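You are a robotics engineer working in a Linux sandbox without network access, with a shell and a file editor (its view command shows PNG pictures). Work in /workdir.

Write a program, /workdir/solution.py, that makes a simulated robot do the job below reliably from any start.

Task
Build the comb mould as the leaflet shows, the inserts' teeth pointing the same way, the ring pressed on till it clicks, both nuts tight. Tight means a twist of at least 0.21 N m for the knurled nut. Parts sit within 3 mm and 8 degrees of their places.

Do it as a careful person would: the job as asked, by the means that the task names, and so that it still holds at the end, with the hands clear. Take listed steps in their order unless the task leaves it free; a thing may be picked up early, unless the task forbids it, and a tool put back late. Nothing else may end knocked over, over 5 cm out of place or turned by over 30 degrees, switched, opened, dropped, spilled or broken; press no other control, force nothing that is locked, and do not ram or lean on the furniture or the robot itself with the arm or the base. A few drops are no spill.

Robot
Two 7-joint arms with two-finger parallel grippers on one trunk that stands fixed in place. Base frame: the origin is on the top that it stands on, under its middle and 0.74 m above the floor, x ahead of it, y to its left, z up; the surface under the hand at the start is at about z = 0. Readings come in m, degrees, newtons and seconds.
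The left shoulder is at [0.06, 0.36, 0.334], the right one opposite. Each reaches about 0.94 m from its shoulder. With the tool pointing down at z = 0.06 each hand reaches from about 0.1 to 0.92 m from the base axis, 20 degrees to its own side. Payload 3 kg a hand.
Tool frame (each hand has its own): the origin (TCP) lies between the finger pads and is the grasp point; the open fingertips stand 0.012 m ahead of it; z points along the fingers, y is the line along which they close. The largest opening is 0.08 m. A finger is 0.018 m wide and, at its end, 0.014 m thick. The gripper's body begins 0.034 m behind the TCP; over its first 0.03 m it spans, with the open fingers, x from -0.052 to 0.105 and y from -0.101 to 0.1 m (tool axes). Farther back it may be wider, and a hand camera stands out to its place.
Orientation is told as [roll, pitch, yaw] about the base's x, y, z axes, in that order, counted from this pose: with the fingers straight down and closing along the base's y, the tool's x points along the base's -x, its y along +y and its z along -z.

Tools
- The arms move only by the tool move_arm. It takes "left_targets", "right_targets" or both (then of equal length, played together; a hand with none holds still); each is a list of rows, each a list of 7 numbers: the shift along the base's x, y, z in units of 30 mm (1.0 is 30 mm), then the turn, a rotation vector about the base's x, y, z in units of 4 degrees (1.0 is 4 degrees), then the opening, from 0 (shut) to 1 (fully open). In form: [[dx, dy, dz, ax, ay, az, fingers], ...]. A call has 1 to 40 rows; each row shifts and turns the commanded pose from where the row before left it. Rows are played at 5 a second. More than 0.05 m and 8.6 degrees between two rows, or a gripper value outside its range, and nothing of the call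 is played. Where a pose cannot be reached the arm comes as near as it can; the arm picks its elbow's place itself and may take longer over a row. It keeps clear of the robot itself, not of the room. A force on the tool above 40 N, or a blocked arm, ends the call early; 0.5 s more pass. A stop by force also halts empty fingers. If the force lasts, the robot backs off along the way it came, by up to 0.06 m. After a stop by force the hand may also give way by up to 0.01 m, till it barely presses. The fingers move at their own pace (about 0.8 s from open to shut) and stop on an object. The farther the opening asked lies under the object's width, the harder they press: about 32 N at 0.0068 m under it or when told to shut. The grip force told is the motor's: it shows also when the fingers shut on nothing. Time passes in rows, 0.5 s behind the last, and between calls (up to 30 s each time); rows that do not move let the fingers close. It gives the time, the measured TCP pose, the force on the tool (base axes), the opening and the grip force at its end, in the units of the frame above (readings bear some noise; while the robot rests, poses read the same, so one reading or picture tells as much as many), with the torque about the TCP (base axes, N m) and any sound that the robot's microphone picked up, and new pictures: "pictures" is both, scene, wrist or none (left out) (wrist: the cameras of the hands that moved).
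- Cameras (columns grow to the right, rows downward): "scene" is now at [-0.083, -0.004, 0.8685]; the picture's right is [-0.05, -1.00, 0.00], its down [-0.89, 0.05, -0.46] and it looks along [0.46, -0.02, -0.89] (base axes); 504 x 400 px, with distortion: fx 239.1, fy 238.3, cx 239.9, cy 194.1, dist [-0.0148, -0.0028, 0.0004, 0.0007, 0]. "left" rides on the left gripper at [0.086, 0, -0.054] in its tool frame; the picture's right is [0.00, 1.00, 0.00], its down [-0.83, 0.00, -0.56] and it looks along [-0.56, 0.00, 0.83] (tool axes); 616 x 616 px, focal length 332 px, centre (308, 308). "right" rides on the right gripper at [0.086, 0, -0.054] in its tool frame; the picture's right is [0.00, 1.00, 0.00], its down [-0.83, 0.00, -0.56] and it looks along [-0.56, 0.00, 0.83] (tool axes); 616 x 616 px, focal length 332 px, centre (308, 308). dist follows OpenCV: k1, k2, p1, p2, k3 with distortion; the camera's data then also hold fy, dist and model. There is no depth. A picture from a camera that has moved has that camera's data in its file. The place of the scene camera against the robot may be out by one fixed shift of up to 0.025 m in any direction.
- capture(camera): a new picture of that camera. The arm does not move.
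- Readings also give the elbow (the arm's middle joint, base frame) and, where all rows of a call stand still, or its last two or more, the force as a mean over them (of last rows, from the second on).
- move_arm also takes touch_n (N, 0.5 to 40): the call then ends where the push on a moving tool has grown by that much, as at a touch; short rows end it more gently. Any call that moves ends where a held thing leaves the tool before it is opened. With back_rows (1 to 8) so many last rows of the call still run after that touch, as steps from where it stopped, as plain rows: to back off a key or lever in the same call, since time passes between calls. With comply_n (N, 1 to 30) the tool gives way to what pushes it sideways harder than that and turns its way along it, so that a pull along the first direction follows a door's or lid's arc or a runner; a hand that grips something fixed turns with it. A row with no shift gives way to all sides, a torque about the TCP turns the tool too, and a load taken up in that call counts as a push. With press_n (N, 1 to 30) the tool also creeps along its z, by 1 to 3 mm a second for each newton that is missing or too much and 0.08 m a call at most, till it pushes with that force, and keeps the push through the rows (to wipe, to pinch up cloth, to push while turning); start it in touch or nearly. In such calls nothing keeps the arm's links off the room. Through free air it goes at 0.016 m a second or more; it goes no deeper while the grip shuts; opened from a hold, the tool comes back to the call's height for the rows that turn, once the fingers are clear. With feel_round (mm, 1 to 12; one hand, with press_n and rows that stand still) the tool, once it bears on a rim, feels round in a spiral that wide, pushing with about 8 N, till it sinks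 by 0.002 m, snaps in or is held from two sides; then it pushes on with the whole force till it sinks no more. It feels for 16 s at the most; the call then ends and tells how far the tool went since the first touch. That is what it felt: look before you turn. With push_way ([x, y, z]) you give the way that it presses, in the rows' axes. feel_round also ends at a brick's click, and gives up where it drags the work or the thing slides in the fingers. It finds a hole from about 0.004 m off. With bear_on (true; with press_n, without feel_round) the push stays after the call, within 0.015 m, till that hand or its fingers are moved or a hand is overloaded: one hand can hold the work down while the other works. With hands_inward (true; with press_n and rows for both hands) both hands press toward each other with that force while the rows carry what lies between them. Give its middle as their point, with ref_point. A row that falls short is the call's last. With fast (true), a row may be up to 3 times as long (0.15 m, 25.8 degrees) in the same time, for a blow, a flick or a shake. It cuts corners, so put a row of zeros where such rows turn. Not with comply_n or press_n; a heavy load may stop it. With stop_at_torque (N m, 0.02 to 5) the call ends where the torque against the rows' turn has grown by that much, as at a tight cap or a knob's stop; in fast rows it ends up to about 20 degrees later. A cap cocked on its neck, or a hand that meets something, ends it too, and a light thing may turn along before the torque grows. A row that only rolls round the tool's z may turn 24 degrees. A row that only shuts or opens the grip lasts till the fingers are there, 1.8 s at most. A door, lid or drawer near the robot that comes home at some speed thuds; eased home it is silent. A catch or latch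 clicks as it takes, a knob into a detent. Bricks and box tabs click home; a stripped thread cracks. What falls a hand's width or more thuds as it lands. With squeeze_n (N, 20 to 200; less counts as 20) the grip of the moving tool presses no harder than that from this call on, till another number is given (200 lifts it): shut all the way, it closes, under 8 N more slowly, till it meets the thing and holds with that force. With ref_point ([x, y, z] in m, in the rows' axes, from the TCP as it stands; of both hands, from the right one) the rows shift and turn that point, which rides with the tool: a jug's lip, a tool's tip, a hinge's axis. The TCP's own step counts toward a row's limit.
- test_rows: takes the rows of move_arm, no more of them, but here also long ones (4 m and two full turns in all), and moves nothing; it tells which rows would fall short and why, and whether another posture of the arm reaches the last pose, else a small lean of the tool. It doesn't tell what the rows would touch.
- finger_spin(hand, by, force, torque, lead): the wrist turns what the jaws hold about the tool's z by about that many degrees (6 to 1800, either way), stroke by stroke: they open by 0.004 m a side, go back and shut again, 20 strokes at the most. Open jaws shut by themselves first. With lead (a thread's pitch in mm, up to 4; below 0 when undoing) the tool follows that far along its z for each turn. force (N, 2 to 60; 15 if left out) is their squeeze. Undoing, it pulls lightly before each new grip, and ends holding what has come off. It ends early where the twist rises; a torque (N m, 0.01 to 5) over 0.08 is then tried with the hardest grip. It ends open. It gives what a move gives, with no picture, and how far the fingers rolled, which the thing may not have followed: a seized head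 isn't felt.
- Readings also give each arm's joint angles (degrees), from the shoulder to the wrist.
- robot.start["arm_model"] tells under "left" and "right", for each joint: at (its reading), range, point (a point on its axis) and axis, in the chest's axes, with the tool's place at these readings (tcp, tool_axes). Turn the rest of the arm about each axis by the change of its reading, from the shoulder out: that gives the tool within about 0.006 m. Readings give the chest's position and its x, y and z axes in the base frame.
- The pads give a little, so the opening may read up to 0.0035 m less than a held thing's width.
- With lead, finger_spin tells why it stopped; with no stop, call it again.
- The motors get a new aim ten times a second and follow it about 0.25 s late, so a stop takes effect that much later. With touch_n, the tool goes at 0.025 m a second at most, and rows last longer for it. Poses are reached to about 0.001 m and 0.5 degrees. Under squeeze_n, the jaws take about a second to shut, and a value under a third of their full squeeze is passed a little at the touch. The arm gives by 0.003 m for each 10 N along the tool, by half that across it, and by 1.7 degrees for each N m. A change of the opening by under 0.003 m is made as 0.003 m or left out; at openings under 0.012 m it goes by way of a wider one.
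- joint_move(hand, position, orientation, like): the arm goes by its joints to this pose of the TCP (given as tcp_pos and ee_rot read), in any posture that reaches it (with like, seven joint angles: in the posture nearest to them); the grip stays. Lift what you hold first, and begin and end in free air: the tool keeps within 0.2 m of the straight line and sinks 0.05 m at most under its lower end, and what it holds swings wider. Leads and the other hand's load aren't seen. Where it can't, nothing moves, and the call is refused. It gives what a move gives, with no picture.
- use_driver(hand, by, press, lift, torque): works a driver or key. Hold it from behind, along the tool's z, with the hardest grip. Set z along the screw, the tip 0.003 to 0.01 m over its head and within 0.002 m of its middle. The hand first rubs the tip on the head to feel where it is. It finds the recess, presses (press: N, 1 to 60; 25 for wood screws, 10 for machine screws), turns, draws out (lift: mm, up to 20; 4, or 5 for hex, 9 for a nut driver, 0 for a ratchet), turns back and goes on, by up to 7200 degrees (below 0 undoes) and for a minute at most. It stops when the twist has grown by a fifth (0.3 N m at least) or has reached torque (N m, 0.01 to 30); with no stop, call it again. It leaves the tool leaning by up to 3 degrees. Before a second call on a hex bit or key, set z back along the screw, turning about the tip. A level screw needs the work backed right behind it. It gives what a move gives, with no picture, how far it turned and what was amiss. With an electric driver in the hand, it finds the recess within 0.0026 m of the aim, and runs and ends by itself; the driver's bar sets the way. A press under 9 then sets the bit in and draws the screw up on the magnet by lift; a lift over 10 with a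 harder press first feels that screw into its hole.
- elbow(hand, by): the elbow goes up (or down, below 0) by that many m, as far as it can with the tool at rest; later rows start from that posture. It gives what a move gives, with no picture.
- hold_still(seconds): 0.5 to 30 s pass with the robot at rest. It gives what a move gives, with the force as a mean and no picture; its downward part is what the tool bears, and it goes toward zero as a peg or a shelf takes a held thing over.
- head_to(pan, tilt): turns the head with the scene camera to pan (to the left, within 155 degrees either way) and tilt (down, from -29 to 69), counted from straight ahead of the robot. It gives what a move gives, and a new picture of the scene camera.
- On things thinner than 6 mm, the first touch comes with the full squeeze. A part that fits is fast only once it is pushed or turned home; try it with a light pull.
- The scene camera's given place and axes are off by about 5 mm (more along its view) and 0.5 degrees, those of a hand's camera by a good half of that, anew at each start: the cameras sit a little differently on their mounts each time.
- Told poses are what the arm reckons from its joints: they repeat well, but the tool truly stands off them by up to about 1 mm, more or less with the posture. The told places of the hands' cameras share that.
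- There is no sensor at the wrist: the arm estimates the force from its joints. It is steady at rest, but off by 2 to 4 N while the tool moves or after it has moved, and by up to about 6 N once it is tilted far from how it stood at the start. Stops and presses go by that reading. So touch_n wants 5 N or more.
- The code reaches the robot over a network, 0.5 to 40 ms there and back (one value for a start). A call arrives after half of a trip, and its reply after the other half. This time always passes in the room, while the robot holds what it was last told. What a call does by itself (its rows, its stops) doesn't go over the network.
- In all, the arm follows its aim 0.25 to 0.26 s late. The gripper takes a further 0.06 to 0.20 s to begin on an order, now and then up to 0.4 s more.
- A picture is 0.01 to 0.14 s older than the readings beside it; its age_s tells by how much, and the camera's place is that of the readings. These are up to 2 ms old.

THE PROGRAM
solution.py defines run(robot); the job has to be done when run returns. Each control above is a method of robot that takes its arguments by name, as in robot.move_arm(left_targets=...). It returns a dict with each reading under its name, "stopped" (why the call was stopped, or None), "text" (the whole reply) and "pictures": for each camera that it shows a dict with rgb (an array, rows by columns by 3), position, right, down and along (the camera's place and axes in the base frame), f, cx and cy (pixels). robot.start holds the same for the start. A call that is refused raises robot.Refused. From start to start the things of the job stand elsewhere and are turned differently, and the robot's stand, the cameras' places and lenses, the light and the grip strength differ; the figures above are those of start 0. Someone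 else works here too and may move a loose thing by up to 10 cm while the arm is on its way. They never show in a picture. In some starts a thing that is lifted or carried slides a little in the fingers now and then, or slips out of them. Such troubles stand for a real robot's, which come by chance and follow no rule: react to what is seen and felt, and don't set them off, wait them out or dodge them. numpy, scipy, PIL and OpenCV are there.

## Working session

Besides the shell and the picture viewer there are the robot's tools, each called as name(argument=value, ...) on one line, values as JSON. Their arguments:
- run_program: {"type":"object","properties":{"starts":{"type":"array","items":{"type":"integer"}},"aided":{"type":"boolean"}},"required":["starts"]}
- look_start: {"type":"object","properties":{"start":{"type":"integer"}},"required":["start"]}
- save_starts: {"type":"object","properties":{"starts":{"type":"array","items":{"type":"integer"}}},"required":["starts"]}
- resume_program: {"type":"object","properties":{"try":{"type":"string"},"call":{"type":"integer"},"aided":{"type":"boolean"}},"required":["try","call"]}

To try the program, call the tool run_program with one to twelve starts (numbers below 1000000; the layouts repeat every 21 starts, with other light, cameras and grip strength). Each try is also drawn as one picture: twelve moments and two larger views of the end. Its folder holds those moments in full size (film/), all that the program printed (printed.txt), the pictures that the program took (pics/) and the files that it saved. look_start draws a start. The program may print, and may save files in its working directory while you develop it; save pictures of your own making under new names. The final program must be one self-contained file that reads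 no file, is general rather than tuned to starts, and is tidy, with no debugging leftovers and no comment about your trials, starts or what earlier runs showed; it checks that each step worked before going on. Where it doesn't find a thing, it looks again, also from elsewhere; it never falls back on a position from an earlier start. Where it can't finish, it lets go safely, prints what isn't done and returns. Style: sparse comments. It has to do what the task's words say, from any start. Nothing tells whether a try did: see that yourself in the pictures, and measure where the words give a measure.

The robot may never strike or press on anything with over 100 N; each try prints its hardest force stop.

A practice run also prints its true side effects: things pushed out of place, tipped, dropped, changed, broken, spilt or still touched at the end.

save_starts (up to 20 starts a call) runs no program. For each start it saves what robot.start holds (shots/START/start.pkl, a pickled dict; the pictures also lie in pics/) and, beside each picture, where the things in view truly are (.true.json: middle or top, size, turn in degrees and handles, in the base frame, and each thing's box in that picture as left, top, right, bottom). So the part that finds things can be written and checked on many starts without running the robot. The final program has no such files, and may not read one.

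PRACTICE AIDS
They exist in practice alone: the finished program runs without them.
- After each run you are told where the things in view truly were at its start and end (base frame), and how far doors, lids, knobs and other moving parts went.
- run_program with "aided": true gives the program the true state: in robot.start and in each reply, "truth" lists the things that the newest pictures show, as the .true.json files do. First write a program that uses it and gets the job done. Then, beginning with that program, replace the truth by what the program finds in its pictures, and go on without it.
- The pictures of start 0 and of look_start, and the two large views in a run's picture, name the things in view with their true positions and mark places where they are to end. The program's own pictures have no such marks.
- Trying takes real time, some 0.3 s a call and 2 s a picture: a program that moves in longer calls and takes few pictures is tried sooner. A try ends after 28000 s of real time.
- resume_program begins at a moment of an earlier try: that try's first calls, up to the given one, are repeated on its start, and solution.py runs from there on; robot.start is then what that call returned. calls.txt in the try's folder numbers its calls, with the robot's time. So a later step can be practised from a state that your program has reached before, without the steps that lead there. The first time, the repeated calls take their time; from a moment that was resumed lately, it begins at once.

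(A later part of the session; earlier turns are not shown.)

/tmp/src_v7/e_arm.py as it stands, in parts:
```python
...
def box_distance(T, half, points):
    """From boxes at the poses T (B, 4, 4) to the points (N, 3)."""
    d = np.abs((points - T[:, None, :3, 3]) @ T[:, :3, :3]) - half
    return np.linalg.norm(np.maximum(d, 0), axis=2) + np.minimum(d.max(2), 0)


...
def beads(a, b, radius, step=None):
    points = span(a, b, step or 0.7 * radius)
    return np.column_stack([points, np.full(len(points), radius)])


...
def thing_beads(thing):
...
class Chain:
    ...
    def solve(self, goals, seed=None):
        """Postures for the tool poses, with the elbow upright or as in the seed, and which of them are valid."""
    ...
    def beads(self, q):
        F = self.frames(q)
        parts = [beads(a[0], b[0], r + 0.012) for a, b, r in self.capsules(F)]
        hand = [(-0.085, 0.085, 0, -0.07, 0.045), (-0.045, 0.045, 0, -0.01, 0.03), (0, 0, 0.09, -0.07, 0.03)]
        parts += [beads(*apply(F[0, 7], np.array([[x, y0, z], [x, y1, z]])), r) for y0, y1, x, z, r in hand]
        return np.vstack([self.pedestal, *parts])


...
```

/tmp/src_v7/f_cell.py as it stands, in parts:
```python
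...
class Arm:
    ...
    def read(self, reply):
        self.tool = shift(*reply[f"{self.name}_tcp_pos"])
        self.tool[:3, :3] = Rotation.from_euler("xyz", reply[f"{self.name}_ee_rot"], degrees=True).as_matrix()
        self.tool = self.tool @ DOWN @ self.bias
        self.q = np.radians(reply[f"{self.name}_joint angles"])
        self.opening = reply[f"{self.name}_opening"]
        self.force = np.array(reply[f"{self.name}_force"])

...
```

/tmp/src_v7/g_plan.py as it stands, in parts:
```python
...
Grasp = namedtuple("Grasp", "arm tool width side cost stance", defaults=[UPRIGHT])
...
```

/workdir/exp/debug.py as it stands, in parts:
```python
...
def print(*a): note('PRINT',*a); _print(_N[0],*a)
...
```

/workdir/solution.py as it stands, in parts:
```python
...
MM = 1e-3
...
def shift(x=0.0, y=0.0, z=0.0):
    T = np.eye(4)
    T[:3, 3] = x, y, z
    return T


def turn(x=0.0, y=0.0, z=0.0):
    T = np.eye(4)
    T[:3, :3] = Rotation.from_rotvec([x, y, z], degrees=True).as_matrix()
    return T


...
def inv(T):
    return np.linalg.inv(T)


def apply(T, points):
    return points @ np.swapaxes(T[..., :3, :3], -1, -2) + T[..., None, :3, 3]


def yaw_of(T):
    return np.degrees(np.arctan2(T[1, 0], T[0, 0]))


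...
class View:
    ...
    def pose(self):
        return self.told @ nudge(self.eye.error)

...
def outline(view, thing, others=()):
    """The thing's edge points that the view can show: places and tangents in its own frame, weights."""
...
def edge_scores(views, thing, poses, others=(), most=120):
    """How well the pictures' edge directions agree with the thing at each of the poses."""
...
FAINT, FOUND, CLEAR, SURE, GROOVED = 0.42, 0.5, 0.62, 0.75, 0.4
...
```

```bash
cd /workdir; wc -l solution.py; awk 'length>120{print FILENAME": "FNR": "length}' src/*.py
```

```text
2111 solution.py
src/d_find.py: 242: 254
src/e_arm.py: 81: 123
src/e_arm.py: 93: 121
src/f_cell.py: 5: 122
src/f_cell.py: 49: 138
src/g_plan.py: 121: 123
src/g_plan.py: 177: 129
src/h_work.py: 113: 129
src/i_do.py: 21: 123
src/i_do.py: 32: 124
src/i_do.py: 106: 124
src/i_do.py: 269: 122
src/i_do.py: 334: 163
```

```bash
cd /workdir; cat tools/final.py; for f in src/*.py; do awk -v f=$f 'length>120{print f": "FNR": "$0}' $f; done
```

```text
import glob,re
src=''.join(open(f).read() for f in sorted(glob.glob('/workdir/src/*.py')))
src=''.join(l for l in src.splitlines(True) if not re.match(r'\s*(for kind in group: )?(note|checkpoint)\(',l))
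open('/workdir/solution.py','w').write(src); print(src.count('\n'),'lines')
src/d_find.py: 242:         for kind in group: note("recognise", kind, [("+" * (t in found), round(float(r), 2), int(tilt_of(t.stance)), (t.footing[:3, 3] * 1e3).astype(int).tolist()) for r, t in sorted(rated, key=lambda g: -g[0]) if t.kind == kind][:kinds.count(kind) + 2])
src/e_arm.py: 81:                                   + [beads((x - 0.01, y + s, 0.01), (x - 0.12, y + s, 0.03), 0.07) for s in (-0.04, 0.04)])
src/e_arm.py: 93:         """The first joint's angles, kept the farther from its limits the more the robot's own choice of elbow strays."""
src/f_cell.py: 5: PARTS = ["base", "ejector", "cavity", "brass", "copper", "top", "sprue", "ring"] + 2 * ["spacer", "spring", "bush", "nut"]
src/f_cell.py: 49:                 note("SLIP at", thing.pose[:3, 3] * 1e3, "in base", (inv(self.cell.base.pose) @ thing.pose)[:3, 3] * 1e3, reply["time_s"])
src/g_plan.py: 121:     return [Grasp(arm, tool, 0.0, 0.0, cost) for tool, cost in itertools.compress(zip(tools, costs), fits) for arm in arms]
src/g_plan.py: 177:         costs = np.where((room > 1.4 * MM) & (heights <= self.most_drop), 0.005 / np.maximum(room, MM) + heights / 0.006, np.inf)
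src/h_work.py: 113:     apart = {t: min(box_distance((thing.pose @ T)[None], half, thing_beads(t)[:, :3]).min() for T, half in body) for t in others}
src/i_do.py: 21:     aside, valid = arm.chain.solve(np.array([shift(*d) @ pose for d in apply(turn(z=yaw_of(pose)), np.array(offsets))]), q)
src/i_do.py: 32:     return len(outline(view, thing, others)[0]) > 30 and edge_scores([view], thing, thing.pose[None], others)[0] < FOUND / 2
src/i_do.py: 106:     poses = level @ np.array([shift(x * MM, 0, z * MM) @ turn(y=pitch) for x, z, pitch in slides]) @ inv(level) @ thing.pose
src/i_do.py: 269:     note("spun", np.degrees(arm.q).astype(int), (arm.tool - axis)[:3, 3] * 1e3, reply["fingers rolled"], reply["stopped"])
src/i_do.py: 334:         note("==", fetch.thing.kind, "fetch", fetch.grasp.arm.name, round(float(fetch.cost), 1), int(np.degrees(np.arcsin((fetch.pose @ fetch.grasp.tool)[2, 0]))))
```

```bash
cd /workdir; sed -n 76,97p src/e_arm.py; echo ------; sed -n 1,8p src/f_cell.py; echo ------; sed -n 117,122p src/g_plan.py; echo ...; sed -n 173,181p src/g_plan.py; echo ------; sed -n 109,117p src/h_work.py; echo ------; sed -n 15,34p src/i_do.py; echo ...; sed -n 100,110p src/i_do.py
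```

```text
        frames[-1][:3, :3] = Rotation.from_matrix(np.transpose(model["tool_axes"])).as_matrix()
        self.links = [chest @ frames[0]] + [inv(a) @ b for a, b in zip(frames, frames[1:])]
        self.shoulder, self.sense = self.links[0][:3, 3], np.sign(self.links[0][2, 2])
        x, y, _ = self.shoulder
        self.pedestal = np.vstack([beads((x, y, 0), (x, y, 0.13), 0.099, 0.03), beads((x, y, 0.15), (x, y, 0.3), 0.087)]
                                  + [beads((x - 0.01, y + s, 0.01), (x - 0.12, y + s, 0.03), 0.07) for s in (-0.04, 0.04)])
        self.bad_postures = np.zeros((0, 7))

    def fence(self, planes):
        """Ends the first joint's range short of where the shoulder's cap would meet this solid."""
        q = np.outer(span(self.low[0], self.high[0], 0.01), np.eye(7)[0])
        caps = self.shoulder + 0.135 * np.sign(self.shoulder[1]) * self.frames(q)[:, 1, :3, 2]
        blocked = q[(caps @ planes[:, :3].T + planes[:, 3]).max(1) < 0.01, 0]
        self.low[0] = max([self.low[0], *blocked[blocked < 0] + 0.06])
        self.high[0] = min([self.high[0], *blocked[blocked > 0] - 0.06])

    def fenced(self, q):
        """The first joint's angles, kept the farther from its limits the more the robot's own choice of elbow strays."""
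        stray = 0.2 * np.abs(q[:, 2]) + 0.25 * np.exp(-(q[:, 1] / 0.2) ** 2)
        return np.clip(q[:, 0], self.low[0] + stray, self.high[0] - stray)

    def shun(self, q):
------


# ---------------------------------------------------------------- moving

PARTS = ["base", "ejector", "cavity", "brass", "copper", "top", "sprue", "ring"] + 2 * ["spacer", "spring", "bush", "nut"]
HOVER, OVER_STUDS, FINGER_GAP, LET_GO = 0.045, 0.117, 0.012, 0.006


------
            skew = 0 if yaw % 180 == 0 else 1 if yaw % 90 == 0 else 2
            costs.append(abs(tilt) / 40 + skew + abs(offset) / 0.006 + 2 * (level > levels[0]))
    tools = np.array(tools)
    fits = hand_fits(thing, tools, 0.0, thing.pose) & (space.hand_room(thing.pose @ tools, boxes, floor=False) > 0)
    return [Grasp(arm, tool, 0.0, 0.0, cost) for tool, cost in itertools.compress(zip(tools, costs), fits) for arm in arms]

...
        poses = np.array([up(self.tools[k], h, self.footing) for h in heights])
        pads = boxes[:2] + hand_boxes(grasp.width)[:2] * bool(grasp.side)
        room = np.minimum(space.hand_room(poses, pads, floor=False), space.hand_room(poses, boxes[2:])) + self.slack
        room = np.minimum.accumulate((room * (lowest(pads, poses) > -MM))[::-1])[::-1]
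        costs = np.where((room > 1.4 * MM) & (heights <= self.most_drop), 0.005 / np.maximum(room, MM) + heights / 0.006, np.inf)
        links = space.link_room(space.chain.frames(self.q[k])).min() if costs.min() < np.inf else 0.0
        self.cost[k] += costs.min() + 0.015 / links - 1.0 if links > 0.003 else np.inf
        self.drop[k] = heights[costs.argmin()]
        return True
------
def clearing_plan(cell, thing):
    """How to take away the nearest loose part that may be in the way of the hands."""
    others = [t for t in cell.obstacles() if t.kind in PARTS and not (t.seated or t.staged or t is thing)]
    body = [(shift(*b[:3]), b[3:]) for b in thing.shape.boxes]
    apart = {t: min(box_distance((thing.pose @ T)[None], half, thing_beads(t)[:, :3]).min() for T, half in body) for t in others}
    return next(filter(None, (fetch_plan(cell, t) for t in sorted(others, key=apart.get) if apart[t] < 0.13)), None)
------
    return q[0]


def glances(cell, arm, pose, offsets, back=True):
    """Views from the reachable offsets (towards the camera, sideways, up) and at last from the tool pose itself."""
    q = posture_for(arm, pose)
    aside, valid = arm.chain.solve(np.array([shift(*d) @ pose for d in apply(turn(z=yaw_of(pose)), np.array(offsets))]), q)
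    postures = [*aside[valid & (cell.space(arm).room(aside, arm.boxes()) > 0.012)]] + [q] * back
    views = []
    for posture in postures:
        arm.travel(posture)
        views.append(arm.look())
    return views


def gone(view, thing, others):
    """Should the view show the thing, and doesn't?"""
    return len(outline(view, thing, others)[0]) > 30 and edge_scores([view], thing, thing.pose[None], others)[0] < FOUND / 2


...
    thing.pose, view.blind = view.tool @ inv(arm.grasp.tool), view.blind[:5]
    if thing.kind == "spring":
        view.keep_yellow()
    sway = 0.0 if thing.shape.round else 1.0
    slides = grid(span(-2 - 8 * sway, 2 + 8 * sway, 0.5), span(-4, 14, 0.5), span(-15 * sway, 15 * sway, 2.5))
    level = view.tool @ turn(y=-np.degrees(np.arcsin(-view.tool[2, 0])))
    poses = level @ np.array([shift(x * MM, 0, z * MM) @ turn(y=pitch) for x, z, pitch in slides]) @ inv(level) @ thing.pose
    size = np.linalg.norm(slides * (2, 1, 0.7), axis=1)
    scores = edge_scores([view], thing, poses, cell.obstacles()) - 0.004 * size - 0.08 * (size > 1.4)
    slid = size[scores.argmax()] > 1.4
    spread = np.r_[0.7 * MM, 0.3 * MM, 0.4 * MM, np.radians([0.3, 1.0, 0.3])]
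```

```bash
cd /workdir; cp -r src /tmp/src_v8; python - <<'EOF'
def sub(p,a,b):
    s=open(p).read(); assert s.count(a)==1,(p,a,s.count(a)); open(p,'w').write(s.replace(a,b))
sub('src/e_arm.py','''        self.pedestal = np.vstack([beads((x, y, 0), (x, y, 0.13), 0.099, 0.03), beads((x, y, 0.15), (x, y, 0.3), 0.087)]
                                  + [beads((x - 0.01, y + s, 0.01), (x - 0.12, y + s, 0.03), 0.07) for s in (-0.04, 0.04)])
''','''        column = [beads((x, y, 0), (x, y, 0.13), 0.099, 0.03), beads((x, y, 0.15), (x, y, 0.3), 0.087)]
        feet = [beads((x - 0.01, y + s, 0.01), (x - 0.12, y + s, 0.03), 0.07) for s in (-0.04, 0.04)]
        self.pedestal = np.vstack(column + feet)
''')
sub('src/e_arm.py','''"""The first joint's angles, kept the farther from its limits the more the robot's own choice of elbow strays."""''','''"""The first joint's angles, kept the farther from its limits the more the robot's choice of elbow strays."""''')
sub('src/f_cell.py','''PARTS = ["base", "ejector", "cavity", "brass", "copper", "top", "sprue", "ring"] + 2 * ["spacer", "spring", "bush", "nut"]
''','''PARTS = (["base", "ejector", "cavity", "brass", "copper", "top", "sprue", "ring"]
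         + 2 * ["spacer", "spring", "bush", "nut"])
''')
sub('src/g_plan.py','''    return [Grasp(arm, tool, 0.0, 0.0, cost) for tool, cost in itertools.compress(zip(tools, costs), fits) for arm in arms]
''','''    usable = itertools.compress(zip(tools, costs), fits)
    return [Grasp(arm, tool, 0.0, 0.0, cost) for tool, cost in usable for arm in arms]
''')
sub('src/g_plan.py','''        costs = np.where((room > 1.4 * MM) & (heights <= self.most_drop), 0.005 / np.maximum(room, MM) + heights / 0.006, np.inf)
''','''        allowed = (room > 1.4 * MM) & (heights <= self.most_drop)
        costs = np.where(allowed, 0.005 / np.maximum(room, MM) + heights / 0.006, np.inf)
''')
sub('src/h_work.py','''    apart = {t: min(box_distance((thing.pose @ T)[None], half, thing_beads(t)[:, :3]).min() for T, half in body) for t in others}
''','''    apart = {t: min(box_distance((thing.pose @ T)[None], half, thing_beads(t)[:, :3]).min() for T, half in body)
             for t in others}
''')
sub('src/i_do.py','''    aside, valid = arm.chain.solve(np.array([shift(*d) @ pose for d in apply(turn(z=yaw_of(pose)), np.array(offsets))]), q)
''','''    steps = apply(turn(z=yaw_of(pose)), np.array(offsets))
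    aside, valid = arm.chain.solve(np.array([shift(*d) @ pose for d in steps]), q)
''')
sub('src/i_do.py','''    return len(outline(view, thing, others)[0]) > 30 and edge_scores([view], thing, thing.pose[None], others)[0] < FOUND / 2
''','''    in_view = len(outline(view, thing, others)[0]) > 30
    return in_view and edge_scores([view], thing, thing.pose[None], others)[0] < FOUND / 2
''')
sub('src/i_do.py','''    poses = level @ np.array([shift(x * MM, 0, z * MM) @ turn(y=pitch) for x, z, pitch in slides]) @ inv(level) @ thing.pose
''','''    moves = np.array([shift(x * MM, 0, z * MM) @ turn(y=pitch) for x, z, pitch in slides])
    poses = level @ moves @ inv(level) @ thing.pose
''')
EOF
cd tools; python final.py; cd ..; awk 'length>120{print FILENAME": "FNR": "length}' solution.py; python -c "import solution; print('ok')"; python -m pyflakes solution.py 2>&1 | head; grep -n "note(\|checkpoint\|open(\|pickle\|truth" solution.py
```

```text
2119 lines
ok
python3.13: No module named pyflakes
```

```bash
cd /workdir; cat src/i_do.py
```

```text
# ---------------------------------------------------------------- handling parts

TIGHT, PITCH, STROKE = 0.21, 1.25, 130
# How far above its seat a part that has to be made fast comes to rest.
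FASTENED = {"ring": 0.003, "nut": 0.007}
CLOSE_UP = (8, 6, 4, 3, 2, 2)


def posture_for(arm, pose):
    q, valid = arm.chain.solve(pose[None])
    if not valid[0]:
        raise Trouble(f"a place is out of the {arm.name} arm's reach")
    return q[0]


def glances(cell, arm, pose, offsets, back=True):
    """Views from the reachable offsets (towards the camera, sideways, up) and at last from the tool pose itself."""
    q = posture_for(arm, pose)
    steps = apply(turn(z=yaw_of(pose)), np.array(offsets))
    aside, valid = arm.chain.solve(np.array([shift(*d) @ pose for d in steps]), q)
    postures = [*aside[valid & (cell.space(arm).room(aside, arm.boxes()) > 0.012)]] + [q] * back
    views = []
    for posture in postures:
        arm.travel(posture)
        views.append(arm.look())
    return views


def gone(view, thing, others):
    """Should the view show the thing, and doesn't?"""
    in_view = len(outline(view, thing, others)[0]) > 30
    return in_view and edge_scores([view], thing, thing.pose[None], others)[0] < FOUND / 2


def reach_for(cell, thing, grasp, footing):
    """Measures the part from close by and brings the open fingers down to it, along the footing's normal."""
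    arm, planned, rise = grasp.arm, thing.pose, rise_at(cell, thing, thing.pose)
    local = grasp.tool @ shift(y=grasp.side)
    cell.other(arm).park()
    arm.set_fingers(opening_for(grasp))
    views = glances(cell, arm, up(planned @ local, rise, footing), [(-0.06, 0, 0.04)])
    search(views, thing, 0.01, 12, cell.obstacles())
    spread = sigma(5, 0.7, 0.1, 5) if thing.on_bench else sigma(5, 1, 2, 5)
    rating = confirm(views, thing, cell.obstacles(), spread=spread, reaches=CLOSE_UP)
    if rating < 0.85 * FOUND or gone(views[-1], thing, cell.obstacles()):
        thing.pose = planned
        cell.lose(thing, "isn't where it was")
    thing.level()
    if thing.spins:
        thing.pose = shift(*(thing.pose - planned)[:3, 3]) @ planned
    if np.abs(apply(thing.pose @ local, CORNERS * 0.05) - apply(planned @ local, CORNERS * 0.05)).max() > 0.005:
        raise Trouble(f"the {thing.kind} has moved a little")
    above = arm.q
    arm.go(up(thing.pose @ local, rise - 0.005, footing))
    if not arm.move(thing.pose @ local, pace=0.005, touch_n=10):
        arm.chain.shun(above)
        cell.lose(thing, "or something near it was in the fingers' way")


def take(cell, plan):
    arm, thing, grasp = plan.grasp.arm, plan.thing, plan.grasp
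    thing.pose = plan.pose
    reach_for(cell, thing, grasp, thing.footing)
    arm.set_fingers(0.0)
    note("held", round(arm.opening * 1e3, 1), round(grasp.width * 1e3, 1))
    if abs(arm.opening - grasp.width) > 0.004:
        arm.set_fingers(opening_for(grasp))
        cell.lose(thing, "didn't come between the fingers")
    along, _, deep = (inv(arm.tool) @ thing.pose @ grasp.tool)[:3, 3]
    arm.load, arm.grip = thing, shift(along, 0, deep) @ inv(grasp.tool)
    arm.grasp = grasp._replace(tool=inv(arm.grip), side=0.0)


def shove(cell, thing, push):
    reach_for(cell, thing, push.grasp, UPRIGHT)
    arm, begin = push.grasp.arm, push.grasp.arm.tool
    arm.move(shift(*push.way) @ arm.aim, pace=0.004, touch_n=24)
    thing.pose, thing.lost = shift(*(arm.tool - begin)[:3, 3]) @ thing.pose, True
    arm.go(shift(*-0.004 * unit(push.way)) @ arm.aim)
    arm.rise()


def work_free(cell, thing):
    """For a part that no hand can get at: pushes it out, makes room around it, or takes it with little clearance."""
    push = shove_plan(cell, thing)
    fetch = None if push and push.helps else clearing_plan(cell, thing)
    if push and not fetch:
        note("== shove", thing.kind, push.way * 1e3, push.helps)
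        shove(cell, thing, push)
    elif fetch := fetch or fetch_plan(cell, thing, slack=3.5 * MM):
        note("==", fetch.thing.kind, "clear", fetch.grasp.arm.name, round(float(fetch.cost), 1))
        take(cell, fetch)
    else:
        cell.lose(thing, "is where no hand can get at it")


def check_grip(cell, arm, view):
    """Measures how the load sits between the fingers; tells whether it has slid."""
    thing, view = arm.load, copy.copy(view)
    thing.pose, view.blind = view.tool @ inv(arm.grasp.tool), view.blind[:5]
    if thing.kind == "spring":
        view.keep_yellow()
    sway = 0.0 if thing.shape.round else 1.0
    slides = grid(span(-2 - 8 * sway, 2 + 8 * sway, 0.5), span(-4, 14, 0.5), span(-15 * sway, 15 * sway, 2.5))
    level = view.tool @ turn(y=-np.degrees(np.arcsin(-view.tool[2, 0])))
    moves = np.array([shift(x * MM, 0, z * MM) @ turn(y=pitch) for x, z, pitch in slides])
    poses = level @ moves @ inv(level) @ thing.pose
    size = np.linalg.norm(slides * (2, 1, 0.7), axis=1)
    scores = edge_scores([view], thing, poses, cell.obstacles()) - 0.004 * size - 0.08 * (size > 1.4)
    slid = size[scores.argmax()] > 1.4
    spread = np.r_[0.7 * MM, 0.3 * MM, 0.4 * MM, np.radians([0.3, 1.0, 0.3])]
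    if slid:
        thing.pose, spread = poses[scores.argmax()], spread * (1, 1, 3, 1, 1 + 2 * sway, 1)
    fit([view], [thing], cell.obstacles(), spread=spread, axes=view.tool, reaches=CLOSE_UP[2:])
    arm.grip = inv(view.tool) @ thing.pose
    note("grip", slides[scores.argmax()] if slid else "", arm.grip @ arm.grasp.tool)
    if slid:
        arm.grasp = arm.grasp._replace(tool=inv(arm.grip))
    return slid


def put_down(cell, arm):
    """Sets the load down on a free spot of the bench."""
    thing, turned = arm.load, not arm.load.upright
    arm.rise()
    place = resting_place(cell, thing, arm.grasp)
    arm.travel(posture_for(arm, up(place, HOVER) @ inv(arm.grip)))
    above = arm.q
    if arm.move(up(place, 0.012) @ inv(arm.grip), pace=0.005, touch_n=10):
        arm.move(up(place, -0.004) @ inv(arm.grip), pace=0.002, touch_n=6)
    height = thing.pose[2, 3] - place[2, 3]
    note("put down", height * 1e3, place[:3, 3] * 1e3)
    if height > 0.012:
        arm.chain.shun(above)
        raise Trouble("something lies on the free spot")
    arm.let_go()
    thing.pose, thing.stance = up(thing.pose, -height), arm.grasp.stance
    thing.level()
    thing.lost, thing.staged = turned and tilt_of(thing.stance) < 80, not turned
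    if turned:
        arm.move(arm.aim @ shift(z=-0.02))
    arm.rise(max(HOVER, thing.extent[2] + 0.01))


def measure_mould(cell, views, step, screens=()):
    """Brings the base, all that sits on it, and the part that carries the next one up to date."""
    base = copy.copy(cell.base)
    others = [thing for thing in (*cell.obstacles(), *screens) if thing is not cell.base]
    search(views, base, 0.004, 2, others)
    rating = confirm(views, base, others, spread=sigma(3, 0.5, 0.1, 2), reaches=CLOSE_UP)
    base.level()
    note("base %.2f" % rating, inv(cell.base.pose) @ base.pose)
    if rating < FOUND:
        cell.base.lost = True
        raise Trouble("the base isn't where it was")
    cell.place_base(base.pose)
    host = cell.things_of(step.host)[0]
    if host is not cell.base:
        before = host.pose
        fit(views, [host], [cell.base, *others], spread=sigma(0.7, 0.3, 0.1, 1), reaches=CLOSE_UP[2:])
        host.pose = before @ flat(inv(before) @ host.pose)
        note("host", inv(base.pose) @ host.pose)


def size_up(cell, plan, step):
    """Views of the mould from the hand that is to bring the part, while it is empty and nothing is in the way."""
    arm = plan.grasp.arm
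    cell.other(arm).park()
    arm.set_fingers(opening_for(plan.grasp))
    hover = up(seat_of(cell, step) @ turn(z=plan.yaw), OVER_STUDS - step.z * MM) @ plan.grasp.tool
    views = glances(cell, arm, hover, [(-0.05, 0.05, 0.02), (-0.03, -0.05, 0.02)])
    measure_mould(cell, views, step)
    return views


def bring_over(cell, plan, step, views):
    """Carries the load to just above its first contact; gives the plan, made anew if the load has slid."""
    arm, thing = plan.grasp.arm, plan.thing
    for _ in range(6):
        arm.rise()
        arm.travel(posture_for(arm, tool_over_seat(cell, plan, step, OVER_STUDS - step.z * MM)))
        arm.move(tool_over_seat(cell, plan, step, (step.lead + 8) * MM), touch_n=10)
        views = [*views, arm.look()]
        measure_mould(cell, views, step)
        if not check_grip(cell, arm, views[-1]):
            return plan
        plan = direct_plan(cell, thing, step, arm.grasp)
        if plan is None:
            break
    raise Trouble(f"the {thing.kind} has slid too far in the fingers")


def tool_over_seat(cell, plan, step, height):
    return up(seat_of(cell, step) @ turn(z=plan.yaw), height) @ inv(plan.grasp.arm.grip)


def lower_in(cell, plan, step, depth):
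    """Lowers the load to that height above its seat, feeling round wherever it bears on a rim."""
    arm, seat = plan.grasp.arm, seat_of(cell, step)

    def height():
        return plan.thing.pose[2, 3] - seat[2, 3]

    arm.go(tool_over_seat(cell, plan, step, (step.lead + 3) * MM))
    for force in (8, 14, 18, 22, 26):
        arm.move(up(arm.aim, (depth or -2 * MM) - height()), pace=0.002, touch_n=force)
        note("down", (inv(seat) @ plan.thing.pose)[:3, 3] * 1e3, arm.force)
        if height() < depth + (2.2 if force < 10 else 3.5) * MM:
            return
        # A light stop further down is the stud's shoulder, which only takes a firmer push.
        if force > 10 or height() > (step.lead - 6) * MM:
            arm.rows(np.zeros((5, 6)), press_n=force + 2, feel_round=3, push_way=[0, 0, -1])
            note("felt", (inv(seat) @ plan.thing.pose)[:3, 3] * 1e3)
            if height() < depth + 2.2 * MM:
                return
    raise Trouble(f"the {step.kind} doesn't go down to its seat")


def sits(cell, thing, step):
    """Is the part on its seat? If so it is noted as seated."""
    seats = spun([seat_of(cell, step)], thing.shape.period or 360)
    seat = max(seats, key=lambda pose: pose[:2, 0] @ thing.pose[:2, 0])
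    error = inv(seat) @ thing.pose
    in_place = np.hypot(*error[:2, 3]) < 2.6 * MM and -4 * MM < error[2, 3] < 2 * MM
    thing.seated = bool(in_place and tilt_of(error) < 4 and (thing.spins or abs(yaw_of(error)) < 5))
    note("SEAT", thing.seated, error)
    if thing.seated:
        thing.pose = seat @ flat(error)
    return thing.seated


def check_seat(cell, arm, thing, step, yaw):
    """Looks at the part that was just let go, and tells whether it sits."""
    thing.lost = True
    arm.rise()
    views = [arm.look(), *glances(cell, arm, arm.aim, [(-0.03, 0.05, 0.02), (-0.03, -0.05, 0.02)], back=False)]
    thing.pose = seat_of(cell, step) @ turn(z=yaw)
    measure_mould(cell, views, step, [thing])
    thing.pose = seat = seat_of(cell, step) @ turn(z=yaw)
    poses = np.array([up(seat, height * MM) for height in span(-1, step.lead + 2, 0.5)])
    thing.pose = poses[edge_scores(views, thing, poses, cell.obstacles()).argmax()]
    rating = confirm(views, thing, cell.obstacles(), spread=sigma(1, 1, 2, 3), reaches=CLOSE_UP)
    note("seen %.2f" % rating)
    if rating < 0.9 * FOUND:
        cell.lose(thing, "isn't on its seat")
    thing.lost = False
    return sits(cell, thing, step)


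def press_ring(cell, arm):
    """Pushes the ring down, harder each time, till it is heard to click."""
    for force in (14, 22, 30, 30):
        if not cell.clicks:
            arm.rows(np.zeros((12, 6)), press_n=force)
            note("press", force, arm.tool[2, 3] * 1e3, cell.clicks)
    return bool(cell.clicks)


def stroke(arm, axis, grip, twist):
    """One turn of the wrist on the nut; tells what stopped it, if anything.

    The wrist is wound back first, since near its limit the elbow would swing out.
    """
    arm.go(axis @ turn(z=yaw_of(arm.tool @ DOWN)) @ DOWN)
    sense = np.sign(arm.chain.frames(arm.q)[0, 6, 2, 2])
    back = STROKE / 2 + sense * (15 - np.degrees(arm.q[6]))
    arm.rows([(0, 0, 0, 0, 0, back / 4 / 14)] * 14)
    reply = arm.call("finger_spin", hand=arm.name, by=STROKE, force=grip, torque=twist, lead=PITCH)
    arm.fingers = arm.grasp.width + FINGER_GAP
    note("spun", np.degrees(arm.q).astype(int), (arm.tool - axis)[:3, 3] * 1e3, reply["fingers rolled"], reply["stopped"])
    return reply["stopped"]


def run_down(cell, arm, step):
    """Spins the nut down its stud and pulls it up; tells whether it is tight."""
    axis = shift(*arm.tool[:2, 3], (seat_of(cell, step) @ inv(arm.grip))[2, 3] + 0.002)

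    def spin(grips, twist):
        stops = (stroke(arm, axis, grip, twist) for grip in grips)
        return "torque asked for" in next(filter(None, stops), "")

    arm.let_go()
    spin([20] * 18 + [60] * 6, 1.4 * TIGHT)
    # Weak fingers slip on the knurl before they reach the higher twist; the lower one then has to be met.
    return spin([60], 2.1 * TIGHT) or spin([60] * 6, 1.2 * TIGHT)


def started(cell, thing, step):
    """Is it a ring or a nut that is on already, and needs only to be made fast?"""
    error = inv(seat_of(cell, step)) @ thing.pose
    return step.kind in FASTENED and np.hypot(*error[:2, 3]) < 3 * MM and error[2, 3] < 9 * MM and tilt_of(error) < 10


def set_in(cell, plan, step):
    arm, thing = plan.grasp.arm, plan.thing
    views = [] if started(cell, thing, step) else size_up(cell, plan, step)
    take(cell, plan)
    if views:
        plan = bring_over(cell, plan, step, views)
        cell.clicks = 0
        lower_in(cell, plan, step, FASTENED.get(step.kind, plan.drop))
    fast = press_ring(cell, arm) if step.kind == "ring" else run_down(cell, arm, step) if step.kind == "nut" else True
    arm.let_go()
    thing.seated = check_seat(cell, arm, thing, step, plan.yaw) and fast
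    return thing.seated


def advance(cell, step):
    """Makes one move towards the step; tells whether the step is done."""
    seat_line = np.array([up(seat_of(cell, step), h * MM)[:3, 3] for h in span(0, step.lead, 4)])
    if cell.base.lost:
        cell.look_for(cell.base, seat_line)
        return False
    for arm in cell.arms:
        if arm.load:
            put_down(cell, arm)
        arm.rise()
    checkpoint(cell, step)
    loose = [thing for thing in cell.things_of(step.kind) if not thing.seated]
    for thing in loose:
        if thing.lost and cell.look_for(thing, seat_line) and step.kind not in FASTENED and sits(cell, thing, step):
            return True
    loose = [thing for thing in loose if not thing.lost]
    if not loose:
        raise Trouble(f"the {step.kind} can't be found")
    loose = [t for t in loose if cell.over_mould(t.pose)] or [t for t in loose if not t.upright] or loose
    direct = min(filter(None, (direct_plan(cell, thing, step) for thing in loose)), key=lambda p: p.cost, default=None)
    fetch = None
    if direct is None or direct.cost > DEAR and not (direct.thing.staged or started(cell, direct.thing, step)):
        fetch = min(filter(None, (fetch_plan(cell, thing) for thing in loose)), key=lambda p: p.cost, default=None)
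    if direct and not fetch:
        note("==", step.kind, "direct", direct.grasp.arm.name, round(float(direct.cost), 1), direct.drop)
        return set_in(cell, direct, step)
    if fetch:
        note("==", fetch.thing.kind, "fetch", fetch.grasp.arm.name, round(float(fetch.cost), 1), int(np.degrees(np.arcsin((fetch.pose @ fetch.grasp.tool)[2, 0]))))
        take(cell, fetch)
    else:
        work_free(cell, loose[0])
    return False


def attempt(action, tries):
    """Repeats the action till it tells of success."""
    for _ in range(tries):
        try:
            if action():
                return True
        except (Trouble, ValueError) as trouble:
            print(f"Trying again: {trouble}.")
    return False


def withdraw(cell):
    for arm in cell.arms:
        if arm.load:
            put_down(cell, arm)
        arm.rise()
        arm.park()
    return True


def build(cell, steps):
    left = list(itertools.dropwhile(lambda step: attempt(lambda: advance(cell, step), 20), steps))
    attempt(lambda: withdraw(cell), 4)
    print("Not done: " + ", ".join(step.kind for step in left) + "." if left else "The mould is built.")


def run(robot):
    cell = Cell(robot)
    if attempt(cell.survey, 3):
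        build(cell, STEPS)
    else:
        print("Nothing is done: the bench couldn't be looked over.")
```

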